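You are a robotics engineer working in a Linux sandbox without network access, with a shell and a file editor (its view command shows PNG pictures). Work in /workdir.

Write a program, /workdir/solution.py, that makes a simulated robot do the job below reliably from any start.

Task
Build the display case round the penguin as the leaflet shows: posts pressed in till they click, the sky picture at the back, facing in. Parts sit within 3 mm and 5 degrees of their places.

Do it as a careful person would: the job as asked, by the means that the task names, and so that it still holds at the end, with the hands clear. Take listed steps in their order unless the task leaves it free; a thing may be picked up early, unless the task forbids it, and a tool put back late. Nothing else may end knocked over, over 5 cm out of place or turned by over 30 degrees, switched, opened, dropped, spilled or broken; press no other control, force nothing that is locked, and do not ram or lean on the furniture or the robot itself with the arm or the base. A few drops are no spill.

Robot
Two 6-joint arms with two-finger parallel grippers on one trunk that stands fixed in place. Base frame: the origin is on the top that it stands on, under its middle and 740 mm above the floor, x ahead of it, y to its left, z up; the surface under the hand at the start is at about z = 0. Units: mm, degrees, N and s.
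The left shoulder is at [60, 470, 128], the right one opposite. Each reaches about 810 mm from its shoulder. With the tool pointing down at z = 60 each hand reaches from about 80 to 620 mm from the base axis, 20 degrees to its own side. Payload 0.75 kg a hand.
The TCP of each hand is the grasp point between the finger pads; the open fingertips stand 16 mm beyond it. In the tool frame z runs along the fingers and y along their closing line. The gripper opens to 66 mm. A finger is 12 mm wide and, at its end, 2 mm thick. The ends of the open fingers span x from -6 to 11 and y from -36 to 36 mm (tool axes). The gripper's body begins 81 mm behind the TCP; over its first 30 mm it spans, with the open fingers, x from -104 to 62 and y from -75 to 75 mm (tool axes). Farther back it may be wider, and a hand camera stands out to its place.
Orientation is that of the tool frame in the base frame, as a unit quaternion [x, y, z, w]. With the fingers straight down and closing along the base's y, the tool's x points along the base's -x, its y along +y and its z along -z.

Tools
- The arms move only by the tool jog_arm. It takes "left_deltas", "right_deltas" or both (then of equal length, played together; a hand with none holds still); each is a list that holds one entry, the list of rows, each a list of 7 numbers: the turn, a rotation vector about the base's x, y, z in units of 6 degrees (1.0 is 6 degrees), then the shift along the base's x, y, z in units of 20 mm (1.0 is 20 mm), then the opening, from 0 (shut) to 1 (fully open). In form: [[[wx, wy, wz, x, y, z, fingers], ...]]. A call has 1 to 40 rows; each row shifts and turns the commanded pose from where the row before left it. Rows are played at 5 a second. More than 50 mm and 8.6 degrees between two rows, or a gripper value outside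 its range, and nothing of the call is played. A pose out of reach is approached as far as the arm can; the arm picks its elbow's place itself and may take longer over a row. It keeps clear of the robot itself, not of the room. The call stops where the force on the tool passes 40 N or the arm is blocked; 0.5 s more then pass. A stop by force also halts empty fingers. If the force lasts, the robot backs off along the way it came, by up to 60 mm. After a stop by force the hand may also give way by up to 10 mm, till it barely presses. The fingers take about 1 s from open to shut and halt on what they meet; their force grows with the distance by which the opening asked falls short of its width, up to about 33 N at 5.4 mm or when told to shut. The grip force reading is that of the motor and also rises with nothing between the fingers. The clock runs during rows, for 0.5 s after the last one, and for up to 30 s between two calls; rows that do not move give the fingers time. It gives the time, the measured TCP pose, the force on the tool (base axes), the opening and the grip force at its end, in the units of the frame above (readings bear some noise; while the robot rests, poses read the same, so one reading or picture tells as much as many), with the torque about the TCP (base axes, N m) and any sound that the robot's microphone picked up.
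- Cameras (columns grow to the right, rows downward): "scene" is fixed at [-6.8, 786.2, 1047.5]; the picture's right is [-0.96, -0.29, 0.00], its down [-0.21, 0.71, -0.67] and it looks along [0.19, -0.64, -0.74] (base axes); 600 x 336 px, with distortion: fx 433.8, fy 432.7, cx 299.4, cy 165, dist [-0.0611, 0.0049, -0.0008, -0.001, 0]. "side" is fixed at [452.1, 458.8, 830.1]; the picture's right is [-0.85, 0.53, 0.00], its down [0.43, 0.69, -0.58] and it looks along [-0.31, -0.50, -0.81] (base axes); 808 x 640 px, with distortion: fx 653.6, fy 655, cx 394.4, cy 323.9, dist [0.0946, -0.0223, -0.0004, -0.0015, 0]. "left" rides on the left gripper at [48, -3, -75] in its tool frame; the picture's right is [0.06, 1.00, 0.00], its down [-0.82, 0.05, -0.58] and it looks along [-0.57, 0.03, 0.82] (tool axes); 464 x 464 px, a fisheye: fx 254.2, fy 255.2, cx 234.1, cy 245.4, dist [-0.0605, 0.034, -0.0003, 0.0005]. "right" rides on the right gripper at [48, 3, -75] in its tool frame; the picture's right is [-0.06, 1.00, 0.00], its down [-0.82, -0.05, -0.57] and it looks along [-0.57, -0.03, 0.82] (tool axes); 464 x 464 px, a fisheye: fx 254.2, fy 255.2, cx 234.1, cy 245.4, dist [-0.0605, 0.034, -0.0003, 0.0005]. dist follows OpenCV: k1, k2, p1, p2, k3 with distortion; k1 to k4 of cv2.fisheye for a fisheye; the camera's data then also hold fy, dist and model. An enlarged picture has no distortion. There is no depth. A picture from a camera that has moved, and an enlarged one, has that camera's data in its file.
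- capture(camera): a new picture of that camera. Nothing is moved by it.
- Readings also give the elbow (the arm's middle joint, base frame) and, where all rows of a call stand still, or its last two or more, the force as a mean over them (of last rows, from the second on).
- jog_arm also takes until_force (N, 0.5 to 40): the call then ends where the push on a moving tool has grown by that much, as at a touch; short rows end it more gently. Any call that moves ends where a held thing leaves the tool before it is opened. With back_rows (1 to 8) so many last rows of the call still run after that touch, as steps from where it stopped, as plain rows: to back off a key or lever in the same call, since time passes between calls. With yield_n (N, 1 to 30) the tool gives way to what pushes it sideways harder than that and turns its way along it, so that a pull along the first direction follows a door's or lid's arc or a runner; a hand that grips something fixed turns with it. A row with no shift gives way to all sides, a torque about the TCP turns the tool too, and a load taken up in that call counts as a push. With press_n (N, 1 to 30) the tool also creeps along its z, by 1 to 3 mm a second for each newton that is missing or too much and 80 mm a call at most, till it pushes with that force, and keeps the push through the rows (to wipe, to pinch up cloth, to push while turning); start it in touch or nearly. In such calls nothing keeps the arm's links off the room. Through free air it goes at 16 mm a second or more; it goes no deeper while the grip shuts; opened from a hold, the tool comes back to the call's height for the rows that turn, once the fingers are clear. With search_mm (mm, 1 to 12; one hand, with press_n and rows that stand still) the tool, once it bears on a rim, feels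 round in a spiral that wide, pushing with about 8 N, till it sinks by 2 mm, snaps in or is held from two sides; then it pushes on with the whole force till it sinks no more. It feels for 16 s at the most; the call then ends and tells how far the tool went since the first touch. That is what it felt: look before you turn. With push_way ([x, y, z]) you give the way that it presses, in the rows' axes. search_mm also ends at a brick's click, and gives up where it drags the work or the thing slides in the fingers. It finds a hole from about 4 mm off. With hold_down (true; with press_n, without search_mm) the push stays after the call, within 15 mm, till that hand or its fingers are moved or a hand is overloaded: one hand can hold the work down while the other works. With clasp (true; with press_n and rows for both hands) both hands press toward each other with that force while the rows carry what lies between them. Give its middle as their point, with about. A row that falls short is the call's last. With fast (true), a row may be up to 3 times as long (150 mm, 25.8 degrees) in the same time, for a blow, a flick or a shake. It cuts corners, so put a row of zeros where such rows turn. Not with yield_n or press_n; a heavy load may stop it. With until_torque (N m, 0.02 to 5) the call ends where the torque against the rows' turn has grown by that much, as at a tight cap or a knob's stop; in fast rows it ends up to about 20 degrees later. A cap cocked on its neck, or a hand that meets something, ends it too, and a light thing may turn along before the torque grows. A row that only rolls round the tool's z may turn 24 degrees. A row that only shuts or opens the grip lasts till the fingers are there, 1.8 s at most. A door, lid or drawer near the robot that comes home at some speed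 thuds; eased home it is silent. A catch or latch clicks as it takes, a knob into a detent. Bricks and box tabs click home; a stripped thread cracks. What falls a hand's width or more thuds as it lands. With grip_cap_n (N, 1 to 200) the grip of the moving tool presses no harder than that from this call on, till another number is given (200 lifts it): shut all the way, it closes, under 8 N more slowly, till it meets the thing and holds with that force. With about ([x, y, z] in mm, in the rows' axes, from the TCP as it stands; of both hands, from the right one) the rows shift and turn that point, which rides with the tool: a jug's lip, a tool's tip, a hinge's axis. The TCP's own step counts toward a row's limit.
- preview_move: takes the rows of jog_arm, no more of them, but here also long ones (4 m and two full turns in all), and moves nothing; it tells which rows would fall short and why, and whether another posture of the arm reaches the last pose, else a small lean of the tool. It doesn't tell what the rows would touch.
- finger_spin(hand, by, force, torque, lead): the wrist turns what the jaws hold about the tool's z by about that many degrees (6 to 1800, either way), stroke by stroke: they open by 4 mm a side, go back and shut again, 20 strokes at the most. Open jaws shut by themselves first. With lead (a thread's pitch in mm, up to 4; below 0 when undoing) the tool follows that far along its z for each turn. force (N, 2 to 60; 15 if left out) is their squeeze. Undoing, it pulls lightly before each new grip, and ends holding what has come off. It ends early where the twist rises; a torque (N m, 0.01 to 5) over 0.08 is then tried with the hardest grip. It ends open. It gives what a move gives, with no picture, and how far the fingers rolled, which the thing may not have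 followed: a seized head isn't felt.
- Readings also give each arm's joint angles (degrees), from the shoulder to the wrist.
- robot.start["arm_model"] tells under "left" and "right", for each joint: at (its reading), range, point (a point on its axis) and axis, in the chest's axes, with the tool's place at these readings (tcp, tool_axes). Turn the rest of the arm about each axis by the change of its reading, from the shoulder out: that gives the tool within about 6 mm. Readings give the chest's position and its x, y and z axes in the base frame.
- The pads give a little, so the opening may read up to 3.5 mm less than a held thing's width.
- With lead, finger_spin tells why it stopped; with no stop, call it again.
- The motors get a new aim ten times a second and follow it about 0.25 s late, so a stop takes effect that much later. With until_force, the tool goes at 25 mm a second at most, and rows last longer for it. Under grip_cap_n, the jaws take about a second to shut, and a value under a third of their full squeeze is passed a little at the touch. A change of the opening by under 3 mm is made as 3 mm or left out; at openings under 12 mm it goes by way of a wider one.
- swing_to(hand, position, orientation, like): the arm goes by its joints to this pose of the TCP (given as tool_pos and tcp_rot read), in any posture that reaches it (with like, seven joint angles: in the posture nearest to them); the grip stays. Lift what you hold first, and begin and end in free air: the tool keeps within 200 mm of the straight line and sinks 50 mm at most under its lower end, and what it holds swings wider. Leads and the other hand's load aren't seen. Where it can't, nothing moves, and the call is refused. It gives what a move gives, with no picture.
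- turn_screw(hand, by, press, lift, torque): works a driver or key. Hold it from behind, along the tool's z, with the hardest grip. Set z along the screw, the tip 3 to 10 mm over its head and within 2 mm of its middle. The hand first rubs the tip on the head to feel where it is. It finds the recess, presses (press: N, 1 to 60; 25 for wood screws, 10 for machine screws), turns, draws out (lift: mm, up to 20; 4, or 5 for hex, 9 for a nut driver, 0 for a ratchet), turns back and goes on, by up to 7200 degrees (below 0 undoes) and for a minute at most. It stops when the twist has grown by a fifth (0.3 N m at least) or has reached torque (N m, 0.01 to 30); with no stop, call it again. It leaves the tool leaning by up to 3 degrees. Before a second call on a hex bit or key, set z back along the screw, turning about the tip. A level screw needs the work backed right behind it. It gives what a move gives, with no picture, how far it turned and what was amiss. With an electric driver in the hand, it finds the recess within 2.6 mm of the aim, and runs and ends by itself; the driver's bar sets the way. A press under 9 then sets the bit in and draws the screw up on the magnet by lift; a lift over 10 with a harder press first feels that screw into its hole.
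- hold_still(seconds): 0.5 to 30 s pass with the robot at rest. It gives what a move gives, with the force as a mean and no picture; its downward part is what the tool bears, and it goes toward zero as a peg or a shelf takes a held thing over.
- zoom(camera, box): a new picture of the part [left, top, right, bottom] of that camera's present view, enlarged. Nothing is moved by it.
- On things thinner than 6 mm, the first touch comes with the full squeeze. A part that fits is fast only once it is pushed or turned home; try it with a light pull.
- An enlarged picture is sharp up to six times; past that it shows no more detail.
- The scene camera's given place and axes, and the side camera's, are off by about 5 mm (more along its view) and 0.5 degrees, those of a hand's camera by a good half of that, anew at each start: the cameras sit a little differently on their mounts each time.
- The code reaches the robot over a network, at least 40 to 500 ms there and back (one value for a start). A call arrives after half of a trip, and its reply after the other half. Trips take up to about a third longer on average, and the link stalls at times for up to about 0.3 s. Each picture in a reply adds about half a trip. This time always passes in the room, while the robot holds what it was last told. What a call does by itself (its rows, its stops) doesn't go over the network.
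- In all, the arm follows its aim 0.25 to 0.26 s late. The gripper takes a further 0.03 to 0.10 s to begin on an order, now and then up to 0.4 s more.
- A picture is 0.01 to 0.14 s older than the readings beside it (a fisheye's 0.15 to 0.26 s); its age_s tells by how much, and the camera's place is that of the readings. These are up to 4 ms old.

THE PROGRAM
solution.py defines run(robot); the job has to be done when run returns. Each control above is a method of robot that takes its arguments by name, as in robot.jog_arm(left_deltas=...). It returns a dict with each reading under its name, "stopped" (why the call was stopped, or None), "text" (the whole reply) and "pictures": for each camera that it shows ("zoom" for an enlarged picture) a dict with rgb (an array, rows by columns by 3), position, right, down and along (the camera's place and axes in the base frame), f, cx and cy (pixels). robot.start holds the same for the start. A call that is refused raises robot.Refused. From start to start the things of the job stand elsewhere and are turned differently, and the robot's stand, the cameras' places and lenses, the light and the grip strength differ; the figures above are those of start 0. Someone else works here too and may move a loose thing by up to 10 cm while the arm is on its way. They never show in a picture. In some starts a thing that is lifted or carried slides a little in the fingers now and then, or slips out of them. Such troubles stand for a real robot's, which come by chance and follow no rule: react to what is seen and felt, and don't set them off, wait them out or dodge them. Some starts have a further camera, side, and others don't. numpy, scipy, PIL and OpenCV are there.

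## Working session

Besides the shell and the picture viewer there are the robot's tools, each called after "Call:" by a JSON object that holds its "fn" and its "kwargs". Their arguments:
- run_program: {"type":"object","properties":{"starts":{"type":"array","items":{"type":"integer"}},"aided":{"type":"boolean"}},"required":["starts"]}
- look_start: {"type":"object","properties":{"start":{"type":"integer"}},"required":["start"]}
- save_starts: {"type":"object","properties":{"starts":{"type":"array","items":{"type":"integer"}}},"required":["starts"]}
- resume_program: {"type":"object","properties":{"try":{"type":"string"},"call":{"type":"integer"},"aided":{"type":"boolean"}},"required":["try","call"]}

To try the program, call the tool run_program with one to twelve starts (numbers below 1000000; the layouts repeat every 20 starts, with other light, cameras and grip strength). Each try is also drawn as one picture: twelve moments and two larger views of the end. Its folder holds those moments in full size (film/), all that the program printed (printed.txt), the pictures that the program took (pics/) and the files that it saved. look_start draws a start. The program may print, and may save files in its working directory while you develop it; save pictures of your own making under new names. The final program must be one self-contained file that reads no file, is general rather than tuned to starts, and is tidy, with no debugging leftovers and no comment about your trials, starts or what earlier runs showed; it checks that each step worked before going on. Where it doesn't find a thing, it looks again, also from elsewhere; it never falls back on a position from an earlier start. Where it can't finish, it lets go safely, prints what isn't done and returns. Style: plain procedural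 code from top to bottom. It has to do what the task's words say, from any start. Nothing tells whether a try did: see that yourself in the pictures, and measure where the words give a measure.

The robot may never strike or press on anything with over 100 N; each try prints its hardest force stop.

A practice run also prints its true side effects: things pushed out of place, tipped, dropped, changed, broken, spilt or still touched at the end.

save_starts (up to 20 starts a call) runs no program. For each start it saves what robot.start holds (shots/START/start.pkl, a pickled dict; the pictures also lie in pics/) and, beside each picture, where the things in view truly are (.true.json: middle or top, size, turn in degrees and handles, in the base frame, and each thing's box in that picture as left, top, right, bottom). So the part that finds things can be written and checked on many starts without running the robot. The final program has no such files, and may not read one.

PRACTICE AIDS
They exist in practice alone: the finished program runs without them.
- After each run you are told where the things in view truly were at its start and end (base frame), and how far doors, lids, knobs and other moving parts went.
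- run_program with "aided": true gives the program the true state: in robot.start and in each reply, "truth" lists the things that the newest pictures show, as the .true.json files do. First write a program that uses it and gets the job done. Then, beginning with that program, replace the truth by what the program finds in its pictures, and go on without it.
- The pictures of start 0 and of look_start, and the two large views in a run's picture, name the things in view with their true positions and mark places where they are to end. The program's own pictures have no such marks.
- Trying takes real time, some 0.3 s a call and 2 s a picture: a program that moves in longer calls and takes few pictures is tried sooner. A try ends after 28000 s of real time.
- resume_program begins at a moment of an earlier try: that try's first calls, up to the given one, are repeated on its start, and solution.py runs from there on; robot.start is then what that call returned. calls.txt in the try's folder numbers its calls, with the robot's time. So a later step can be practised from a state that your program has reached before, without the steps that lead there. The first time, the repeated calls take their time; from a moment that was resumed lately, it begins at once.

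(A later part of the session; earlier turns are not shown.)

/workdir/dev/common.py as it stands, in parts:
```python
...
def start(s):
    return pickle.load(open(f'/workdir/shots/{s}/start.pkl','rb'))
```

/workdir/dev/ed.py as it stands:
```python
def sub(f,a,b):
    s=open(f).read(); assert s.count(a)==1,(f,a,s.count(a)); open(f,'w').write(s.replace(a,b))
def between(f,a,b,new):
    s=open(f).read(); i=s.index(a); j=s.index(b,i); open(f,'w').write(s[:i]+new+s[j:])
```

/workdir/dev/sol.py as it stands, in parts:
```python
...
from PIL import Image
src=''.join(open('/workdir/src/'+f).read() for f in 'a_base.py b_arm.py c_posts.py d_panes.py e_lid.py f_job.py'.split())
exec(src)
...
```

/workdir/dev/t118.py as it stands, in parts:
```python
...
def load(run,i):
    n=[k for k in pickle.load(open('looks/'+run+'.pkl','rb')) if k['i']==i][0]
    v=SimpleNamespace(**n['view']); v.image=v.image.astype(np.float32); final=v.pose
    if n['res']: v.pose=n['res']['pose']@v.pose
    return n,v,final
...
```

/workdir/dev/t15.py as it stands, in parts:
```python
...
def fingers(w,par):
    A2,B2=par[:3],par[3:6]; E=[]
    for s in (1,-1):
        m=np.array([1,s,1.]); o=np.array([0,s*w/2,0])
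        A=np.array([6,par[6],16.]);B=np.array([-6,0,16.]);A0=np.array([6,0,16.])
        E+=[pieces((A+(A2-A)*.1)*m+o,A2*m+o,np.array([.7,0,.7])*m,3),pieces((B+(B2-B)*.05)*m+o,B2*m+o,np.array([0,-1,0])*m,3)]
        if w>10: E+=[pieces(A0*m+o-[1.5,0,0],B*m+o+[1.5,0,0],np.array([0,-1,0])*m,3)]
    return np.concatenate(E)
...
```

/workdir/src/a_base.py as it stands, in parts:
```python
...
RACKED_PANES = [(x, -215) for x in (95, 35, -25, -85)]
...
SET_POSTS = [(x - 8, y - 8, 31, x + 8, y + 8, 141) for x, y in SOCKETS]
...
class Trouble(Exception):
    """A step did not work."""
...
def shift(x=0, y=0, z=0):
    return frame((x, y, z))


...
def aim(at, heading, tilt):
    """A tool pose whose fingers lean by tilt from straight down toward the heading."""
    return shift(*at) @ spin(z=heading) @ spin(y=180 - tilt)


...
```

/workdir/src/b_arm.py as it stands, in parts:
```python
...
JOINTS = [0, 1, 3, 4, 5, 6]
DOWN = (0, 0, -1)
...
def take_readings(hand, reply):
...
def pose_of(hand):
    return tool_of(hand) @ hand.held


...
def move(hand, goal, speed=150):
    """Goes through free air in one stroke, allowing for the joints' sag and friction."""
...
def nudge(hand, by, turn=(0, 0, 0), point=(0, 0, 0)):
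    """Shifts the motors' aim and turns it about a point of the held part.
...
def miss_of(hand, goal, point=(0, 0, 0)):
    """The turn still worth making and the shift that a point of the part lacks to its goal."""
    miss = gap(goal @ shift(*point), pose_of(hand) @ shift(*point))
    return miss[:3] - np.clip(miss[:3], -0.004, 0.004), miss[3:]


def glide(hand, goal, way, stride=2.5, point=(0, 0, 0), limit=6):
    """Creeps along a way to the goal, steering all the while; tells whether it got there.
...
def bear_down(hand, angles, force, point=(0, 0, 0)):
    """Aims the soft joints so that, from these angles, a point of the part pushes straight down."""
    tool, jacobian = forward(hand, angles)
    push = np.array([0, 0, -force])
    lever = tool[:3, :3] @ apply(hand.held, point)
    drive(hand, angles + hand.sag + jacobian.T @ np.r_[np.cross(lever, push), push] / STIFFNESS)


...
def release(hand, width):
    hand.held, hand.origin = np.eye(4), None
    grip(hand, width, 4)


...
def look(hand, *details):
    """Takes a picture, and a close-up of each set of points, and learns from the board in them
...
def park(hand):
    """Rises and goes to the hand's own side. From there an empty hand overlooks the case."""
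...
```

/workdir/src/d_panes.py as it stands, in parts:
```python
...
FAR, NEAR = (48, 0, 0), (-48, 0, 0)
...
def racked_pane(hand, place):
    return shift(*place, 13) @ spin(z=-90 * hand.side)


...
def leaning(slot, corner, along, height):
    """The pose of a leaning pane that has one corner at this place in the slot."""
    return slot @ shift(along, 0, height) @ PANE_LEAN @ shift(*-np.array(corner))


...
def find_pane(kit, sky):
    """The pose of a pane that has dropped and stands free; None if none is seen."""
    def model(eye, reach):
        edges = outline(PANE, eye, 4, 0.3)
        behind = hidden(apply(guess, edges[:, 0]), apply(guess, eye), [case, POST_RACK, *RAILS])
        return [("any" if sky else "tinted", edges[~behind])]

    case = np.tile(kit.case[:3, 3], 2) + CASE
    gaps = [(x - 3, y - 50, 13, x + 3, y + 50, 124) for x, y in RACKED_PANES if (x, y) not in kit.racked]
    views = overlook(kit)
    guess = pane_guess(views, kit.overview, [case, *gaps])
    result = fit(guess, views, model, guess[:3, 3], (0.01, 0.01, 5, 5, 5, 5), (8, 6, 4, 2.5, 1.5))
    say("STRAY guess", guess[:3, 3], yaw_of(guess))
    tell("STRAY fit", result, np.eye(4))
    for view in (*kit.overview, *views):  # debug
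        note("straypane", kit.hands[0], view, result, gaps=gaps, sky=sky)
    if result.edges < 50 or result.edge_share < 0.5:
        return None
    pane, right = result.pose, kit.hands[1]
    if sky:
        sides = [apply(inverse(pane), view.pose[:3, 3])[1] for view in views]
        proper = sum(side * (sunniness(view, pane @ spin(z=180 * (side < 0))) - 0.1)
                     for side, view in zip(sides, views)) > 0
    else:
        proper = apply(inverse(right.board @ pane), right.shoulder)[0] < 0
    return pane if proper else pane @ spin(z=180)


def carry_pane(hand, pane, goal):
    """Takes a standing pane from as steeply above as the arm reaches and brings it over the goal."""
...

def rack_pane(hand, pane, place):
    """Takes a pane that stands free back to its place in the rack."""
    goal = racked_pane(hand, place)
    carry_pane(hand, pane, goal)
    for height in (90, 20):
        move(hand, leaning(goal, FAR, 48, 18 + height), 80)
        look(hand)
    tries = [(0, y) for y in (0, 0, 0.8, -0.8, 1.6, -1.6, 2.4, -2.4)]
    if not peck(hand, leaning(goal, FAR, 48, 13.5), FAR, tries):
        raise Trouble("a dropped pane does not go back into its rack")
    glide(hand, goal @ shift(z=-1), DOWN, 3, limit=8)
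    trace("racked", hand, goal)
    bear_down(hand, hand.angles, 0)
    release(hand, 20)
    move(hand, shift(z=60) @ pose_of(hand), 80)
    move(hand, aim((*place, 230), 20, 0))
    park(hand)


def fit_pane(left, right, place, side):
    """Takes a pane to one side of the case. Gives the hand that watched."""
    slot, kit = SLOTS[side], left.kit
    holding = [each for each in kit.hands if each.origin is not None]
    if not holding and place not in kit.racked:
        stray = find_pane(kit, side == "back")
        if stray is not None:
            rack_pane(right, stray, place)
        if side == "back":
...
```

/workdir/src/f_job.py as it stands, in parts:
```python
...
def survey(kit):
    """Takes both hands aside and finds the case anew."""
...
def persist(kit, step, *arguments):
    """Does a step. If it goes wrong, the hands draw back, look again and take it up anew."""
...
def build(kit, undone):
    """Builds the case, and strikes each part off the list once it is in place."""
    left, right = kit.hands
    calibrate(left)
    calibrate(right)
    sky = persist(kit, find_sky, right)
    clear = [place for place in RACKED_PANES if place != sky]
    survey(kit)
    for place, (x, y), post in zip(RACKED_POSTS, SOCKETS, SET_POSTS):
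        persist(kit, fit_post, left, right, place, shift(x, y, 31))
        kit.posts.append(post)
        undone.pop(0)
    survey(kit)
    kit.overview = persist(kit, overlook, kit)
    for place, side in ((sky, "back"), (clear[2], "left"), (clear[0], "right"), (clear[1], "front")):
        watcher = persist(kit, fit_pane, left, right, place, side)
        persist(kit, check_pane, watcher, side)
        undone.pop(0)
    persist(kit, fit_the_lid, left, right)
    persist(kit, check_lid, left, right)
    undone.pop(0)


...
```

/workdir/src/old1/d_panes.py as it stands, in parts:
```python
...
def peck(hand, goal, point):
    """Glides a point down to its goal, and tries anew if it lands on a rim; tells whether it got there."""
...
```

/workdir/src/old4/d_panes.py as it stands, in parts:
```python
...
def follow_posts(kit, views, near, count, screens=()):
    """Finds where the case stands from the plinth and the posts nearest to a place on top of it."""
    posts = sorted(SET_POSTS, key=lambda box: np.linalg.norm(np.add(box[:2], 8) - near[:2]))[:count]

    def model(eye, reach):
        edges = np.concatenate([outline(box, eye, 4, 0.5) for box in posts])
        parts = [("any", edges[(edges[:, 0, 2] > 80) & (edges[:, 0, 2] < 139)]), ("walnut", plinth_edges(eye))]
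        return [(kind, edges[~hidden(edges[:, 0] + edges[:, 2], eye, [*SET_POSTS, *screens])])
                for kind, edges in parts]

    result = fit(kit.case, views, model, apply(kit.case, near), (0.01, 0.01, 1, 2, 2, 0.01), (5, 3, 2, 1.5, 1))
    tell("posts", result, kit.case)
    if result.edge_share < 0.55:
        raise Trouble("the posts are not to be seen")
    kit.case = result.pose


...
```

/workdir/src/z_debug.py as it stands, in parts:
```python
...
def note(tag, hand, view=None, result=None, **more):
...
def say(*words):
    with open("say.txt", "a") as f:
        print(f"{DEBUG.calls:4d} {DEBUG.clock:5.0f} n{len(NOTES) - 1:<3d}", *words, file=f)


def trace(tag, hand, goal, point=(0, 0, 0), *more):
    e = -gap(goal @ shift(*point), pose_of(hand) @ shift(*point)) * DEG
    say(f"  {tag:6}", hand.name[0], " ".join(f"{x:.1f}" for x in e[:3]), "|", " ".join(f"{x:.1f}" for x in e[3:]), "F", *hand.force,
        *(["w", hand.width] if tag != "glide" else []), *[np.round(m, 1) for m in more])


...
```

Call:
{"fn": "run_program", "kwargs": {"starts": [636,627,628,625]}}

```text
start 636: the program ran to its end; ended at 1653 s after 1140 calls; force stops 0; side effects: none; picture: runs/046_start636/film.png
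truly, at the start (base frame, mm): sky pane middle [370.0, -215.0, 68.0], turned -90.0 degrees; clear pane middle [310.0, -215.0, 68.0], turned -90.0 degrees; clear pane middle [250.0, -215.0, 68.0], turned -90.0 degrees; clear pane middle [190.0, -215.0, 68.0], turned -90.0 degrees; case lid middle [148.0, 215.0, 22.0], turned -15.0 degrees; grooved corner post middle [355.0, 290.0, 75.0], turned -90.0 degrees; grooved corner post middle [355.0, 235.0, 75.0], turned -90.0 degrees; grooved corner post middle [355.0, 180.0, 75.0], turned -90.0 degrees; grooved corner post middle [355.0, 125.0, 75.0], turned -90.0 degrees; penguin plinth middle [275.0, 0.0, 54.0], turned -90.0 degrees; blue work board middle [295.0, 0.0, 16.0], turned -90.0 degrees; display case leaflet middle [582.0, -80.0, 133.0], turned -92.0 degrees
truly, at the end (base frame, mm): sky pane middle [326.0, 1.0, 86.0], turned -90.0 degrees; clear pane middle [89.0, -146.0, 6.0], turned -27.0 degrees; clear pane middle [222.0, 1.0, 86.0], turned 90.0 degrees; clear pane middle [274.0, 52.0, 86.0], turned 180.0 degrees; case lid middle [148.0, 215.0, 22.0], turned -15.0 degrees; grooved corner post middle [326.0, -51.0, 83.0], turned -90.0 degrees; grooved corner post middle [222.0, -51.0, 83.0], turned -90.0 degrees; grooved corner post middle [222.0, 53.0, 83.0], turned -90.0 degrees; grooved corner post middle [326.0, 53.0, 83.0], turned -91.0 degrees; penguin plinth middle [274.0, 1.0, 54.0], turned -90.0 degrees; blue work board middle [295.0, 0.0, 16.0], turned -90.0 degrees; display case leaflet middle [582.0, -80.0, 133.0], turned -92.0 degrees; clay doughnut middle [240.0, 580.0, 9.0], turned 90.0 degrees
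The display case is built.

start 627: the program ran to its end; ended at 1335 s after 969 calls; force stops 0; side effects: none; picture: runs/046_start627/film.png
truly, at the start (base frame, mm): sky pane middle [420.0, -265.0, 68.0], turned -90.0 degrees; clear pane middle [360.0, -265.0, 68.0], turned -90.0 degrees; clear pane middle [300.0, -265.0, 68.0], turned -90.0 degrees; clear pane middle [240.0, -265.0, 68.0], turned -90.0 degrees; case lid middle [263.0, 218.0, 22.0], turned 65.0 degrees; grooved corner post middle [405.0, 240.0, 75.0], turned -90.0 degrees; grooved corner post middle [405.0, 185.0, 75.0], turned -90.0 degrees; grooved corner post middle [405.0, 130.0, 75.0], turned -90.0 degrees; grooved corner post middle [405.0, 75.0, 75.0], turned -90.0 degrees; penguin plinth middle [325.0, -50.0, 54.0], turned -90.0 degrees; blue work board middle [345.0, -50.0, 16.0], turned -90.0 degrees; display case leaflet middle [628.0, 3.0, 133.0], turned -91.0 degrees
truly, at the end (base frame, mm): sky pane middle [434.0, -4.0, 60.0], turned 28.0 degrees; clear pane middle [325.0, -102.0, 86.0], turned -180.0 degrees; clear pane middle [476.0, -164.0, 17.0], turned 88.0 degrees; clear pane middle [449.0, -101.0, 20.0], turned -67.0 degrees; case lid middle [263.0, 218.0, 22.0], turned 65.0 degrees; grooved corner post middle [377.0, -102.0, 83.0], turned -89.0 degrees; grooved corner post middle [273.0, -102.0, 83.0], turned -89.0 degrees; grooved corner post middle [273.0, 2.0, 83.0], turned -90.0 degrees; grooved corner post middle [377.0, 2.0, 83.0], turned -89.0 degrees; penguin plinth middle [325.0, -50.0, 54.0], turned -90.0 degrees; blue work board middle [345.0, -50.0, 16.0], turned -90.0 degrees; display case leaflet middle [628.0, 3.0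, 133.0], turned -91.0 degrees; clay doughnut middle [290.0, 530.0, 9.0], turned 90.0 degrees
The display case is built.

start 628: the program ran to its end; ended at 1508 s after 1112 calls; force stops 0; side effects: none; picture: runs/046_start628/film.png
truly, at the start (base frame, mm): sky pane middle [370.0, -165.0, 68.0], turned -90.0 degrees; clear pane middle [310.0, -165.0, 68.0], turned -90.0 degrees; clear pane middle [250.0, -165.0, 68.0], turned -90.0 degrees; clear pane middle [190.0, -165.0, 68.0], turned -90.0 degrees; case lid middle [228.0, 353.0, 22.0], turned 89.0 degrees; grooved corner post middle [355.0, 340.0, 75.0], turned -90.0 degrees; grooved corner post middle [355.0, 285.0, 75.0], turned -90.0 degrees; grooved corner post middle [355.0, 230.0, 75.0], turned -90.0 degrees; grooved corner post middle [355.0, 175.0, 75.0], turned -90.0 degrees; penguin plinth middle [275.0, 50.0, 54.0], turned -90.0 degrees; blue work board middle [295.0, 50.0, 16.0], turned -90.0 degrees; display case leaflet middle [576.0, 70.0, 133.0], turned -89.0 degrees
truly, at the end (base frame, mm): sky pane middle [327.0, 50.0, 86.0], turned -90.0 degrees; clear pane middle [342.0, -58.0, 22.0], turned 96.0 degrees; clear pane middle [272.0, -69.0, 64.0], turned 111.0 degrees; clear pane middle [112.0, 104.0, 8.0], turned -119.0 degrees; case lid middle [228.0, 353.0, 22.0], turned 89.0 degrees; grooved corner post middle [327.0, -2.0, 83.0], turned -90.0 degrees; grooved corner post middle [223.0, -2.0, 83.0], turned -90.0 degrees; grooved corner post middle [223.0, 102.0, 83.0], turned -90.0 degrees; grooved corner post middle [327.0, 102.0, 83.0], turned -89.0 degrees; penguin plinth middle [275.0, 50.0, 54.0], turned -90.0 degrees; blue work board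 middle [295.0, 50.0, 16.0], turned -90.0 degrees; display case leaflet middle [576.0, 70.0, 133.0], turned -89.0 degrees; clay doughnut middle [240.0, 630.0, 9.0], turned 90.0 degrees
The display case is built.

start 625: the program ran to its end; ended at 1420 s after 1002 calls; force stops 0; side effects: none; picture: runs/046_start625/film.png
truly, at the start (base frame, mm): sky pane middle [420.0, -165.0, 68.0], turned -90.0 degrees; clear pane middle [360.0, -165.0, 68.0], turned -90.0 degrees; clear pane middle [300.0, -165.0, 68.0], turned -90.0 degrees; clear pane middle [240.0, -165.0, 68.0], turned -90.0 degrees; case lid middle [221.0, 277.0, 22.0], turned -37.0 degrees; grooved corner post middle [405.0, 340.0, 75.0], turned -90.0 degrees; grooved corner post middle [405.0, 285.0, 75.0], turned -90.0 degrees; grooved corner post middle [405.0, 230.0, 75.0], turned -90.0 degrees; grooved corner post middle [405.0, 175.0, 75.0], turned -90.0 degrees; penguin plinth middle [325.0, 50.0, 54.0], turned -90.0 degrees; blue work board middle [345.0, 50.0, 16.0], turned -90.0 degrees; display case leaflet middle [621.0, -8.0, 133.0], turned -93.0 degrees
truly, at the end (base frame, mm): sky pane middle [88.0, -243.0, 2.0], turned -55.0 degrees; clear pane middle [90.0, -67.0, 2.0], turned 133.0 degrees; clear pane middle [246.0, -53.0, 22.0], turned -111.0 degrees; clear pane middle [179.0, 33.0, 9.0], turned -124.0 degrees; case lid middle [221.0, 277.0, 22.0], turned -37.0 degrees; grooved corner post middle [376.0, -1.0, 83.0], turned -90.0 degrees; grooved corner post middle [272.0, -1.0, 83.0], turned -90.0 degrees; grooved corner post middle [272.0, 103.0, 83.0], turned -90.0 degrees; grooved corner post middle [376.0, 103.0, 83.0], turned -90.0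 degrees; penguin plinth middle [324.0, 51.0, 54.0], turned -90.0 degrees; blue work board middle [345.0, 50.0, 16.0], turned -90.0 degrees; display case leaflet middle [621.0, -8.0, 133.0], turned -93.0 degrees; clay doughnut middle [290.0, 630.0, 9.0], turned 90.0 degrees
The display case is built.
```

```bash
cd /workdir/runs; for d in 046_start*; do echo == $d; grep -E "INJECT|FOUND|STRAY fit|carry|racked|peck|RETRY|DONE|FAILED|LOST|!! (left|right) None|TROUBLE" $d/say.txt | grep -v "injected slip" | sed 's/  */ /g' | cut -c1-120; done
```

```text
== 046_start625
 333 445 n72 !! INJECT back table 0 [ 0.23 0.51 124.84 -188.73 -260.68 0.75]
 355 475 n81 STRAY fit [ -0. 0. 133.28 -179.58 -269.16 15.9 ] e 80 0.27
 355 475 n89 !! FOUND None
 361 485 n92 RETRY the sky picture is not to be seen
 379 508 n101 STRAY fit [ 0. 0. 90.59 101.24 -175.33 5.78] e 143 0.49
 379 508 n109 !! FOUND None
 385 518 n112 RETRY the sky picture is not to be seen
 391 528 n113 !! FAILED back
 431 591 n117 !! INJECT left front 0 [ -0.08 -0.14 84.47 -107.86 -48.65 10.27]
 452 621 n126 STRAY fit [ -0. -0. 90.02 -111.7 -78.62 6. ] e 131 0.38
 452 621 n134 !! FOUND None
 508 702 n140 RETRY a pane is not in its rack
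 527 730 n149 STRAY fit [ -0. -0. 86.78 -109.42 -70.96 8.21] e 135 0.38
 527 730 n157 !! FOUND None
 587 817 n163 RETRY a pane is not in its rack
 594 832 n164 !! FAILED left
 635 902 n168 !! INJECT right table 0 [ 0.3 -0.21 -59.36 -188.58 -71.48 1.87]
 656 931 n177 STRAY fit [ -0. -0. 86.85 -109.42 -72.49 7.95] e 138 0.39
 656 931 n185 !! FOUND None
 713 1008 n191 RETRY a pane is not in its rack
 732 1034 n200 STRAY fit [ -0. -0. 87.13 -109.72 -73.36 7.3 ] e 147 0.42
 732 1034 n208 !! FOUND None
 789 1111 n214 RETRY a pane is not in its rack
 796 1125 n215 !! FAILED right
 835 1188 n219 !! INJECT front between 0 [ -0.07 -0.03 74.25 -32.88 -116.59 11.07]
 856 1215 n228 STRAY fit [ -0. -0. 85.33 -84.29 -103.95 13.03] e 98 0.29
 856 1215 n236 !! FOUND None
 914 1294 n242 RETRY a pane is not in its rack
 933 1320 n251 STRAY fit [ 0. 0. 89.31 -82.3 -92.86 15.12] e 84 0.26
 933 1320 n259 !! FOUND None
 990 1398 n265 RETRY a pane is not in its rack
 997 1410 n266 !! FAILED front
== 046_start627
 301 400 n72 !! INJECT back behind 20 [ 0.56 0.47 -154.66 119.75 27.98 14.12]
 322 429 n81 STRAY fit [ -0. 0. 20.23 111.08 74.45 6.81] e 124 0.39
 322 429 n89 !! FOUND None
 328 438 n92 RETRY the sky picture is not to be seen
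 346 461 n101 STRAY fit [ -0. 0. 23.13 109.81 75.45 6.77] e 130 0.41
 346 461 n109 !! FOUND None
 352 470 n112 RETRY the sky picture is not to be seen
 358 480 n113 !! FAILED back
 388 531 n116 LOST 0
 409 558 n118 !! INJECT left behind 10 [ 0.17 -0.81 64.83 123.87 -33.91 13.81]
 430 588 n127 STRAY fit [ -0. 0. 26.28 108.47 69.45 -0.26] e 143 0.45
 430 588 n135 !! FOUND None
 488 662 n141 RETRY a pane is not in its rack
 507 688 n150 STRAY fit [ -0. 0. 26.84 107.99 69.14 -0.37] e 128 0.40
 507 688 n158 !! FOUND None
 566 765 n164 RETRY a pane is not in its rack
 573 778 n165 !! FAILED left
 612 839 n169 !! INJECT right table 0 [ -0.06 -0.18 24.84 -192.11 -181.22 1.09]
 633 869 n178 STRAY fit [ 0.01 0. 24.77 -192.37 -181.8 0.26] e 272 0.71
 633 869 n186 !! FOUND [ 0.11 0.16 -0.08 -0.49 -0.41 -0.83]
 633 869 n186 carry 0 0.0 328.42767827503803
 677 931 n190 racked r 0.0 -0.2 0.1 | 2.4 -1.3 4.9 F -0.2 -0.7 14.3 w 2.0
 771 1048 n208 !! DONE right
 804 1107 n212 !! INJECT front behind 0 [ 1.64 0.05 -92.99 124.48 -102.01 44.43]
 824 1135 n221 STRAY fit [ 0. 0. 28.07 108.21 64.72 3.21] e 118 0.37
 824 1135 n229 !! FOUND None
 880 1210 n235 RETRY a pane is not in its rack
 899 1236 n244 STRAY fit [ -0. 0. 29.11 107.71 61.02 6.25] e 104 0.33
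 899 1236 n252 !! FOUND None
 957 1312 n258 RETRY a pane is not in its rack
 964 1326 n259 !! FAILED front
== 046_start628
 315 410 n72 !! INJECT back table 0 [ 0.09 -0.09 94.05 -194.87 -256. 1.69]
 337 440 n81 STRAY fit [ -0. -0. 93.5 -194.76 -257.34 1.03] e 224 0.65
 337 440 n89 !! FOUND [ 0. 0.11 -0.55 -1.34 -0.01 -0.66]
 337 440 n89 carry 0 0.0 339.69733400993067
 375 494 n93 peck
 398 519 n93 racked r 0.1 -0.5 0.2 | 1.1 -0.4 -0.2 F -4.1 -3.8 11.7 w 1.9
 496 642 n112 !! DONE back
 536 705 n116 !! INJECT left front 10 [ -0.1 0.29 61.47 -109.68 23.8 9.73]
 558 735 n125 STRAY fit [ -0. -0. 139.02 -137.2 95.86 9.06] e 73 0.20
 558 735 n133 !! FOUND None
 618 817 n139 RETRY a pane is not in its rack
 637 845 n148 STRAY fit [ 0. 0. 142.17 -131. 92.03 9.91] e 79 0.22
 637 845 n156 !! FOUND None
 697 927 n162 RETRY a pane is not in its rack
 704 942 n163 !! FAILED left
 746 1009 n167 !! INJECT right behind 10 [ -0.02 0.13 -80.91 121.94 -99.85 8.65]
 767 1036 n176 STRAY fit [ 0. 0. 63.94 60.34 -118.27 8.17] e 44 0.15
 767 1036 n184 !! FOUND None
 824 1109 n190 RETRY a pane is not in its rack
 843 1134 n199 STRAY fit [ 0. 0. 55.43 65.71 -120.8 7.74] e 43 0.15
 843 1134 n207 !! FOUND None
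 903 1212 n213 RETRY a pane is not in its rack
 910 1225 n214 !! FAILED right
 947 1287 n218 !! INJECT front between 0 [ -0.2 0.08 -69. -3.5 -118.91 10.23]
 968 1314 n227 STRAY fit [ 0. 0. 64.07 59.82 -114.84 4.08] e 52 0.17
 968 1314 n235 !! FOUND None
1025 1388 n241 RETRY a pane is not in its rack
1044 1414 n250 STRAY fit [ -0. -0. 54.33 64.79 -112.71 2.92] e 43 0.15
1044 1414 n258 !! FOUND None
1100 1486 n264 RETRY a pane is not in its rack
1107 1499 n265 !! FAILED front
== 046_start636
 325 457 n72 !! INJECT back behind 20 [ 0.16 -0.08 73.53 119.54 13.17 11.09]
 347 489 n81 STRAY fit [ 0. 0. 73.53 119.4 12.45 9.38] e 325 0.88
 347 489 n89 !! FOUND [-0.08 0.15 -0. -0.74 -0.07 -1.7 ]
 347 489 n89 carry 0 20.00000000000001 563.2855836760929
 383 549 n93 peck
 388 555 n93 peck
 396 564 n93 peck
 403 573 n93 peck
 411 583 n93 peck
 427 602 n93 racked r 0.2 -0.6 -0.2 | 2.7 0.9 6.3 F -0.5 -1.5 14.0 w 1.8
 523 732 n112 !! DONE back
 564 801 n116 !! INJECT left behind 20 [ 0.07 -0.1 173.06 119.33 -14.68 9.65]
 585 833 n125 STRAY fit [ -0. -0. 173.43 118.54 -15.45 8.49] e 205 0.63
 585 833 n133 !! FOUND [ -0.08 0.1 -179.63 0.69 0.86 -1.16]
 585 833 n133 carry 0 25.000000000000004 564.8749165427504
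 626 898 n137 peck
 636 910 n137 racked r 0.9 -0.7 0.3 | 1.4 4.3 14.7 F 0.6 2.9 12.8 w 1.8
 731 1043 n156 !! DONE left
 771 1112 n160 !! INJECT right table 0 [ 0.29 -0.12 159.72 -192.87 -205.23 1.54]
 792 1143 n169 STRAY fit [ 0. 0. 111.53 204.67 -157.66 12.52] e 106 0.25
 792 1143 n177 !! FOUND None
 851 1225 n183 RETRY a pane is not in its rack
 870 1252 n192 STRAY fit [ -0. -0. 112.52 204.48 -147.25 9.67] e 86 0.21
 870 1252 n200 !! FOUND None
 928 1335 n206 RETRY a pane is not in its rack
 935 1349 n207 !! FAILED right
 974 1416 n211 !! INJECT front behind 20 [ 0.1 -0.14 -90.04 119.68 -19.89 11.09]
 995 1447 n220 STRAY fit [ 0. -0. 89.78 119.35 -21.38 9.25] e 321 0.90
 995 1447 n228 !! FOUND [ 0.04 0.25 179.81 1.49 -0.33 -1.84]
 995 1447 n228 carry 0 15.000000000000018 561.7512204028028
1044 1522 n232 racked r -0.2 -0.1 0.3 | 0.1 -0.0 -1.3 F 0.0 1.2 1.7 w 1.8
1134 1642 n250 !! DONE front
```

```bash
cd /workdir/runs; awk '($1>=372 && $1<=428)||($1>=612&&$1<=637)' 046_start636/say.txt | cut -c1-110; echo; awk '($1>=660 && $1<=678)' 046_start627/say.txt | cut -c1-110
```

```text
 374   538 n93    glide  r -0.1 0.0 0.8 | -3.1 0.1 22.5 F 0.3 0.5 1.1 0
 375   539 n93    glide  r -0.2 0.2 0.6 | -2.6 0.2 20.4 F -0.4 0.4 2.0 0
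 376   540 n93    glide  r -0.2 0.0 0.4 | -1.0 0.4 17.8 F 1.5 0.7 1.1 0
 377   542 n93    glide  r -0.1 -0.1 0.2 | 0.2 0.7 17.2 F 1.7 0.2 1.6 1.0
 378   543 n93    glide  r -0.1 -0.1 0.1 | 0.3 -0.1 15.9 F 1.0 0.1 2.2 1.3
 379   544 n93    glide  r -0.1 -0.3 0.1 | 0.7 -0.1 14.3 F 0.5 0.6 2.0 1.3
 380   545 n93    glide  r -0.2 -0.2 -0.0 | 0.6 -0.2 12.8 F 1.0 0.5 1.2 1.4
 381   546 n93    glide  r -0.2 -0.2 -0.0 | -0.0 -0.3 11.3 F 0.0 0.6 1.1 1.5
 382   548 n93    glide  r -0.1 -0.3 -0.0 | 0.7 -0.3 10.8 F 1.2 -0.7 4.5 2.6
 383   549 n93    glide  r 0.1 -0.4 -0.2 | 2.2 0.0 10.5 F 2.5 -1.8 10.9 3.9
 383   549 n93  peck
 386   552 n93    glide  r 0.1 -0.4 -0.2 | 1.3 -0.4 11.0 F 1.9 1.2 0.8 1.7
 387   554 n93    glide  r 0.1 -0.4 -0.2 | 1.2 -0.5 10.7 F -0.5 -0.3 0.9 3.0
 388   555 n93    glide  r 0.2 -0.5 -0.3 | 2.1 -0.3 10.5 F 0.9 -1.5 7.2 4.5
 388   555 n93  peck
 391   558 n93    glide  r -0.1 -0.2 -0.4 | 0.9 -1.7 11.1 F 0.4 0.2 0.4 2.5
 392   560 n93    glide  r -0.1 -0.4 -0.4 | 1.3 -0.7 10.8 F -0.4 -0.3 -0.1 3.9
 393   561 n93    glide  r 0.2 -0.6 -0.3 | 2.7 0.7 11.1 F 0.6 0.2 0.5 5.7
 394   562 n93    glide  r 0.1 -0.4 0.0 | 1.1 0.4 10.4 F 0.8 0.1 0.7 6.6
 395   563 n93    glide  r 0.3 -0.6 -0.0 | 2.3 0.8 10.5 F 0.6 -0.7 6.7 8.3
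 396   564 n93    glide  r 0.7 -0.5 -0.3 | 3.2 0.7 10.2 F 1.8 -1.2 9.7 9.7
 396   564 n93  peck
 399   568 n93    glide  r 0.3 -0.1 -0.4 | 0.1 -0.7 10.3 F -1.9 -1.4 -0.1 1.5
 400   569 n93    glide  r 0.4 -0.2 -0.4 | 0.2 0.2 10.3 F -3.0 -2.6 1.0 3.1
 401   570 n93    glide  r 0.4 -0.2 -0.1 | 0.2 0.4 10.3 F -3.1 -3.5 3.0 4.7
 402   572 n93    glide  r 0.4 -0.3 -0.1 | 0.9 0.3 10.2 F -2.5 -3.0 6.0 6.2
 403   573 n93    glide  r 0.5 -0.5 -0.2 | 1.8 0.5 10.3 F -2.6 -2.7 7.2 8.0
 403   573 n93  peck
 406   577 n93    glide  r 0.3 -0.3 -0.1 | 3.6 0.5 10.4 F -1.0 -1.6 2.1 1.5
 407   578 n93    glide  r 0.3 -0.2 -0.1 | 3.3 0.4 10.3 F 4.6 2.3 0.8 3.1
 408   579 n93    glide  r 0.5 -0.5 -0.2 | 3.4 0.6 10.0 F 4.2 2.7 0.4 4.3
 409   580 n93    glide  r 0.8 -0.6 -0.4 | 2.7 0.6 10.3 F 4.6 3.2 2.6 6.2
 410   582 n93    glide  r 0.7 -0.6 -0.4 | 2.2 0.5 10.1 F 0.0 0.5 3.3 7.7
 411   583 n93    glide  r 0.5 -0.4 -0.5 | 1.2 0.1 9.8 F -0.5 -2.2 5.9 8.9
 411   583 n93  peck
 414   586 n93    glide  r 0.2 -0.3 -0.3 | -3.7 -0.7 9.7 F -0.6 -1.7 0.0 1.7
 415   588 n93    glide  r 0.0 -0.2 0.1 | -3.2 -0.6 6.4 F -2.7 -2.3 -1.2 0
 416   589 n93    glide  r -0.1 -0.1 0.1 | -2.7 -0.5 5.3 F -3.7 -1.5 -0.5 0.4
 417   590 n93    glide  r -0.2 -0.0 0.1 | -1.8 -0.2 3.3 F -2.7 -2.3 -1.0 0.1
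 418   591 n93    glide  r -0.2 -0.0 0.1 | -1.0 -0.1 2.4 F -5.0 -2.8 -0.5 0.7
 419   592 n93    glide  r 0.0 -0.0 0.0 | -0.3 0.7 1.8 F -3.1 -1.9 1.0 1.3
 420   594 n93    glide  r 0.0 -0.0 0.0 | -0.1 0.9 1.7 F -2.7 -1.0 0.8 2.4
 421   595 n93    glide  r 0.1 -0.3 -0.0 | 1.1 1.5 1.3 F -2.9 -1.0 1.9 3.1
 422   596 n93    glide  r 0.2 -0.3 -0.0 | 0.9 2.3 0.2 F -1.1 0.0 2.9 3.3
 423   597 n93    glide  r -2.3 0.4 0.1 | 1.2 1.1 12.7 F 3.1 2.7 0.6 0
 424   598 n93    glide  r -1.3 0.2 0.2 | 1.2 -0.0 9.0 F 3.0 2.9 -0.7 0
 425   600 n93    glide  r -0.6 0.0 0.0 | 1.1 -0.6 7.6 F 3.4 2.0 3.0 1.6
 426   601 n93    glide  r -0.3 -0.3 -0.1 | 2.0 0.1 7.4 F -2.2 -1.6 6.3 4.4
 427   602 n93    glide  r 0.2 -0.6 -0.2 | 2.7 0.9 7.3 F -0.5 -1.5 14.0 7.3
 427   602 n93    racked r 0.2 -0.6 -0.2 | 2.7 0.9 6.3 F -0.5 -1.5 14.0 w 1.8
 612   881 n137   glide  r 0.1 -0.1 0.5 | -3.1 -0.1 22.2 F 0.0 0.5 1.2 0
 613   882 n137   glide  r 0.1 -0.3 0.6 | -0.7 -0.1 20.7 F -0.2 1.1 2.0 0.1
 614   884 n137   glide  r 0.2 -0.1 0.1 | -0.3 0.8 19.8 F 0.4 0.3 2.2 0.7
 615   885 n137   glide  r 0.2 0.0 0.1 | 0.5 0.5 17.1 F 0.3 0.2 1.0 0
 616   886 n137   glide  r -0.1 0.1 0.1 | -0.1 -1.1 14.6 F 1.3 0.4 1.2 0
 617   887 n137   glide  r -0.1 0.1 -0.0 | 0.3 -0.7 13.3 F -0.2 -0.2 1.4 0.3
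 618   889 n137   glide  r -0.0 0.0 0.1 | 0.5 -0.2 11.9 F 0.5 -0.1 1.5 0.5
 619   890 n137   glide  r -0.0 0.0 0.1 | 0.7 0.1 10.8 F 1.2 0.5 2.2 0.9
 620   891 n137   glide  r -0.1 -0.1 0.1 | 0.9 0.1 9.7 F 1.1 0.4 2.3 1.5
 621   892 n137   glide  r -0.2 0.0 -0.0 | 0.9 -0.6 7.6 F 0.1 0.2 2.1 1.0
 622   893 n137   glide  r -0.1 -0.1 0.0 | 0.2 -0.3 5.5 F 0.3 1.2 2.9 0.4
 623   895 n137   glide  r -0.1 -0.1 0.3 | -0.8 0.2 4.2 F 0.3 0.2 1.7 0.8
 624   896 n137   glide  r -0.1 -0.1 0.1 | -0.4 0.3 2.2 F 0.9 -1.4 1.1 0.4
 625   897 n137   glide  r -0.1 -0.1 -0.0 | -0.4 0.1 1.1 F -0.1 0.1 2.7 0.5
 626   898 n137   glide  r -0.1 -0.1 0.1 | -0.1 0.2 0.7 F -0.4 -2.6 7.4 1.3
 626   898 n137 peck
 629   902 n137   glide  r -0.1 0.0 0.4 | -1.6 -1.8 2.9 F -1.5 -2.8 -0.9 1.3
 630   903 n137   glide  r -0.2 0.1 0.4 | -1.1 -0.9 1.7 F -1.7 -1.9 -0.9 1.4
 631   904 n137   glide  r -0.0 0.1 0.4 | -0.1 0.4 0.5 F -1.7 -1.3 0.4 1.4
 632   905 n137   glide  r -2.1 -0.2 0.3 | 2.0 3.2 17.3 F 1.2 0.5 3.8 1.9
 633   906 n137   glide  r -0.7 -0.4 0.1 | 1.8 3.6 16.0 F 2.5 4.0 1.6 3.6
 634   908 n137   glide  r -0.1 -0.6 0.1 | 1.5 2.8 15.9 F 1.2 3.8 2.2 6.5
 635   909 n137   glide  r 0.4 -0.9 0.1 | 1.9 3.3 16.0 F 1.0 2.5 7.8 9.6
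 636   910 n137   glide  r 0.9 -0.7 0.3 | 1.4 4.3 15.7 F 0.6 2.9 12.8 12.3
 636   910 n137   racked r 0.9 -0.7 0.3 | 1.4 4.3 14.7 F 0.6 2.9 12.8 w 1.8

 660   912 n190   glide  r 0.2 -0.1 -0.3 | 0.5 0.5 20.6 F 0.5 -0.7 0.9 0
 661   913 n190   glide  r 0.2 -0.1 -0.3 | 0.9 0.7 19.6 F 0.3 1.0 2.2 0.6
 662   914 n190   glide  r 0.3 -0.0 -0.3 | 0.6 0.9 18.9 F -0.3 0.9 1.3 1.6
 663   915 n190   glide  r 0.2 0.1 -0.3 | -0.4 0.1 16.9 F 0.2 0.8 0.7 1.1
 664   916 n190   glide  r 0.3 -0.0 -0.1 | -0.4 0.5 14.9 F 0.7 0.2 2.4 0.7
 665   917 n190   glide  r 0.2 -0.2 -0.1 | 0.1 0.6 13.3 F 1.0 -0.4 1.1 0.7
 666   918 n190   glide  r 0.2 -0.1 -0.1 | -0.6 -0.3 11.2 F 1.4 0.3 0.8 0.2
 667   920 n190   glide  r 0.2 -0.1 -0.1 | 0.1 0.6 9.4 F -0.1 -0.8 0.8 0.1
 668   921 n190   glide  r 0.2 0.1 -0.2 | -0.7 -0.3 7.2 F 1.3 1.5 0.5 0
 669   922 n190   glide  r 0.2 0.1 -0.2 | -0.7 -0.3 6.8 F 0.1 -0.3 1.7 1.2
 670   923 n190   glide  r 0.2 0.1 -0.2 | 0.2 0.2 4.9 F -0.7 -1.1 1.3 1.0
 671   924 n190   glide  r 0.3 -0.0 -0.2 | 0.3 0.6 3.9 F 0.2 0.1 2.1 1.5
 672   925 n190   glide  r 0.2 0.1 -0.2 | -0.4 -0.1 1.5 F 0.6 1.0 1.2 0.8
 673   926 n190   glide  r 0.1 0.1 -0.2 | -0.3 -0.1 -0.6 F -2.4 -1.5 -0.9 0
 674   928 n190   glide  r -2.7 0.9 0.0 | -0.7 -0.1 12.1 F 3.3 2.7 0.2 0
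 675   929 n190   glide  r -1.5 0.7 0.1 | -0.6 -0.7 7.3 F 3.9 2.7 1.1 0
 676   930 n190   glide  r -0.6 0.1 0.1 | 1.0 -0.6 7.0 F 3.4 -0.2 4.7 2.6
 677   931 n190   glide  r 0.0 -0.2 0.1 | 2.4 -1.3 5.9 F -0.2 -0.7 14.3 4.6
 677   931 n190   racked r 0.0 -0.2 0.1 | 2.4 -1.3 4.9 F -0.2 -0.7 14.3 w 2.0
```

```bash
cd /workdir/src; PYTHONPATH=../dev python3 - <<'E'
from ed import *
between('d_panes.py','def rack_pane(hand','def fit_pane(','''def rack_pane(hand, pane, place):
    """Takes a pane that stands free back to its place in the rack. A touch on the rail beside the
    slot tells how low it hangs in the fingers."""
    goal = racked_pane(hand, place)
    carry_pane(hand, pane, goal)
    for height in (110, 48):
        move(hand, leaning(goal, FAR, 48, height), 80)
        look(hand)
    glide(hand, leaning(goal, FAR, 48, 5) @ shift(y=6), DOWN, 2.5, FAR, 5)
    bear_down(hand, hand.angles, 0)
    say("hangs", miss_of(hand, leaning(goal, FAR, 48, 18), FAR)[1])
    hand.held = hand.held @ shift(z=miss_of(hand, leaning(goal, FAR, 48, 18), FAR)[1][2])
    nudge(hand, (0, 0, 10))
    if not peck(hand, leaning(goal, FAR, 48, 10), FAR, [(0, y) for y in (0, 0, 0.8, -0.8, 1.6, -1.6, 2.4, -2.4)]):
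        raise Trouble("a dropped pane does not go back into its rack")
    glide(hand, goal, DOWN, 2, limit=5)
    trace("racked", hand, goal)
    bear_down(hand, hand.angles, 0)
    release(hand, 20)
    move(hand, shift(z=60) @ pose_of(hand), 80)
    move(hand, aim((*place, 230), 20, 0))
    park(hand)


''')
sub('d_panes.py','result.edges < 50 or result.edge_share < 0.5:','result.edge_share < 0.55:')
sub('f_job.py','''    kit.overview = persist(kit, overlook, kit)
''','''    kit.overview = persist(kit, overlook, kit)
    note("overview", left, None, None, views=[{**vars(view), "image": view.image.astype(np.uint8)} for view in kit.overview])
''')
E
./mk
```

```text
unused []
long lines [1115, 1591, 1667]
```

Call:
{"fn": "run_program", "kwargs": {"starts": [616]}}

```text
start 616: the program ran to its end; ended at 869 s after 716 calls; force stops 0; side effects: none; picture: runs/047_start616/film.png
truly, at the start (base frame, mm): sky pane middle [370.0, -215.0, 68.0], turned -90.0 degrees; clear pane middle [310.0, -215.0, 68.0], turned -90.0 degrees; clear pane middle [250.0, -215.0, 68.0], turned -90.0 degrees; clear pane middle [190.0, -215.0, 68.0], turned -90.0 degrees; case lid middle [148.0, 215.0, 22.0], turned -15.0 degrees; grooved corner post middle [355.0, 290.0, 75.0], turned -90.0 degrees; grooved corner post middle [355.0, 235.0, 75.0], turned -90.0 degrees; grooved corner post middle [355.0, 180.0, 75.0], turned -90.0 degrees; grooved corner post middle [355.0, 125.0, 75.0], turned -90.0 degrees; penguin plinth middle [275.0, 0.0, 54.0], turned -90.0 degrees; blue work board middle [295.0, 0.0, 16.0], turned -90.0 degrees; display case leaflet middle [582.0, -80.0, 133.0], turned -92.0 degrees; clay doughnut middle [240.0, 580.0, 9.0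], turned 90.0 degrees
truly, at the end (base frame, mm): sky pane middle [327.0, 0.0, 86.0], turned -90.0 degrees; clear pane middle [275.0, -51.0, 86.0], turned 180.0 degrees; clear pane middle [223.0, 1.0, 86.0], turned -90.0 degrees; clear pane middle [275.0, 53.0, 86.0], turned 0.0 degrees; case lid middle [276.0, 0.0, 154.0], turned 0.0 degrees; grooved corner post middle [327.0, -52.0, 83.0], turned -90.0 degrees; grooved corner post middle [223.0, -51.0, 83.0], turned -90.0 degrees; grooved corner post middle [223.0, 53.0, 83.0], turned -91.0 degrees; grooved corner post middle [327.0, 52.0, 83.0], turned -90.0 degrees; penguin plinth middle [275.0, 1.0, 54.0], turned -90.0 degrees; blue work board middle [295.0, 0.0, 16.0], turned -90.0 degrees; display case leaflet middle [582.0, -80.0, 133.0], turned -92.0 degrees; clay doughnut middle [240.0, 580.0, 9.0], turned 90.0 degrees
The display case is built.
```

```bash
cd /workdir/src; ../dev/sm 047; grep -l "start.pkl\|arm_model" x*.py; ls ../runs | grep -v _start | head; cat x13.py | head -40; python3 - <<'E'
import pickle
s=pickle.load(open('/workdir/shots/16/start.pkl','rb')); print(s.keys())
E
```

```text
616: P P P P | backr | leftl | rightr | frontr | LID     [ 0.01 0.03 0.02 0.57 -0.43 -0.25]


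plain_move = move
plain_play = play
LOG = dict(on=False)


def play(hand, rows):
    done = plain_play(hand, rows)
    if LOG["on"] and hand.name == "left":
        say("     play", len(rows), gap(pose_of(hand), np.eye(4))[3:], "cmd", (inverse(hand.board) @ forward(hand, hand.command + hand.error)[0] @ hand.held)[:3, 3],
            "q", np.degrees(hand.angles), "err", np.degrees(hand.error), "sag", np.degrees(hand.sag), hand.force, hand.reply["text"][:0], hand.reply["left_elbow"])
        say("        ", [l for l in hand.reply["text"].split("\n") if ":" not in l or "row" in l])
    return done


def move(hand, goal, speed=150):
    plain_move(hand, goal, speed)
    if LOG["on"] and hand.name == "left" and hand.origin is not None:
        other = hand.kit.hands[1]
        view = look(other)[0]
        tell("     CASE", fit_plinth(hand.kit, hand.kit.case, [view], 10), np.eye(4))


plain_take_lid = take_lid


def take_lid(hand):
    LOG["on"] = True
    plain_take_lid(hand)
dict_keys(['stopped', 'text', 'clock', 'left_tool_pos', 'left_tcp_rot', 'left_wrist_force', 'left_moment', 'left_gripper_width', 'left_grasp_force', 'left_joint angles', 'left_elbow', 'right_tool_pos', 'right_tcp_rot', 'right_wrist_force', 'right_moment', 'right_gripper_width', 'right_grasp_force', 'right_joint angles', 'right_elbow', 'chest position', 'chest axes', 'pictures', 'arm_model'])
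```

Call:
{"fn": "save_starts", "kwargs": {"starts": [616]}}

```text
shots/616: start.pkl, pics/000_scene.true.json, pics/000_right.true.json, pics/000_left.true.json, pics/000_side.true.json
```

```bash
cd /workdir/src; cat > x16.py <<'E'


plain_make_hand = make_hand


def make_hand(robot, name, kit):
    first = pickle.load(open("/workdir/shots/616/start.pkl", "rb"))
    hand = plain_make_hand(SimpleNamespace(start=first), name, kit)
    hand.robot = robot
    hand.angles = np.radians(robot.start[name + "_joint angles"])[JOINTS]
    take_readings(hand, robot.start)
    hand.command = hand.angles.copy()
    hand.board = shift(275)
    return hand


def build(kit, undone):
    left, right = kit.hands
    notes = pickle.load(open("/workdir/runs/047_start616/notes.pkl", "rb"))["notes"]
    for hand in kit.hands:
        hand.mount = [n["mount"] for n in notes if n["hand"] == hand.name][-1]
        look(hand)
    kit.overview = [SimpleNamespace(**{**v, "image": v["image"].astype(np.float32)})
                    for n in notes if n["tag"] == "overview" for v in n["views"]]
    kit.racked = {RACKED_PANES[2]}
    kit.posts = list(SET_POSTS)
    survey(kit)
    for place, side in ((RACKED_PANES[1], "right"), (RACKED_PANES[2], "front")):
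        watcher = persist(kit, fit_pane, left, right, place, side)
        persist(kit, check_pane, watcher, side)
    persist(kit, fit_the_lid, left, right)
    persist(kit, check_lid, left, right)
E
./mk x16.py
```

```text
unused []
long lines [1115, 1591, 1667]
```

Call:
{"fn": "resume_program", "kwargs": {"try": "044_start616", "call": 464}}

```text
start 616: the program ran to its end; ended at 1042 s after 382 calls; force stops 0; side effects: none; picture: runs/049_start616/film.png
truly, at the start (base frame, mm): sky pane middle [370.0, -215.0, 68.0], turned -90.0 degrees; clear pane middle [310.0, -215.0, 68.0], turned -90.0 degrees; clear pane middle [250.0, -215.0, 68.0], turned -90.0 degrees; clear pane middle [190.0, -215.0, 68.0], turned -90.0 degrees; case lid middle [148.0, 215.0, 22.0], turned -15.0 degrees; grooved corner post middle [355.0, 290.0, 75.0], turned -90.0 degrees; grooved corner post middle [355.0, 235.0, 75.0], turned -90.0 degrees; grooved corner post middle [355.0, 180.0, 75.0], turned -90.0 degrees; grooved corner post middle [355.0, 125.0, 75.0], turned -90.0 degrees; penguin plinth middle [275.0, 0.0, 54.0], turned -90.0 degrees; blue work board middle [295.0, 0.0, 16.0], turned -90.0 degrees; display case leaflet middle [582.0, -80.0, 133.0], turned -92.0 degrees; clay doughnut middle [240.0, 580.0, 9.0], turned 90.0 degrees
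truly, at the end (base frame, mm): sky pane middle [326.0, 1.0, 86.0], turned -90.0 degrees; clear pane middle [275.0, -52.0, 86.0], turned 0.0 degrees; clear pane middle [222.0, 0.0, 86.0], turned -90.0 degrees; clear pane middle [274.0, 53.0, 86.0], turned 0.0 degrees; case lid middle [275.0, 0.0, 154.0], turned 0.0 degrees; grooved corner post middle [326.0, -52.0, 83.0], turned -91.0 degrees; grooved corner post middle [222.0, -51.0, 83.0], turned -89.0 degrees; grooved corner post middle [223.0, 53.0, 83.0], turned -91.0 degrees; grooved corner post middle [327.0, 52.0, 83.0], turned -90.0 degrees; penguin plinth middle [275.0, 0.0, 54.0], turned -90.0 degrees; blue work board middle [295.0, 0.0, 16.0], turned -90.0 degrees; display case leaflet middle [582.0, -80.0, 133.0], turned -92.0 degrees; clay doughnut middle [240.0, 580.0, 9.0], turned 90.0 degrees
The display case is built.
```

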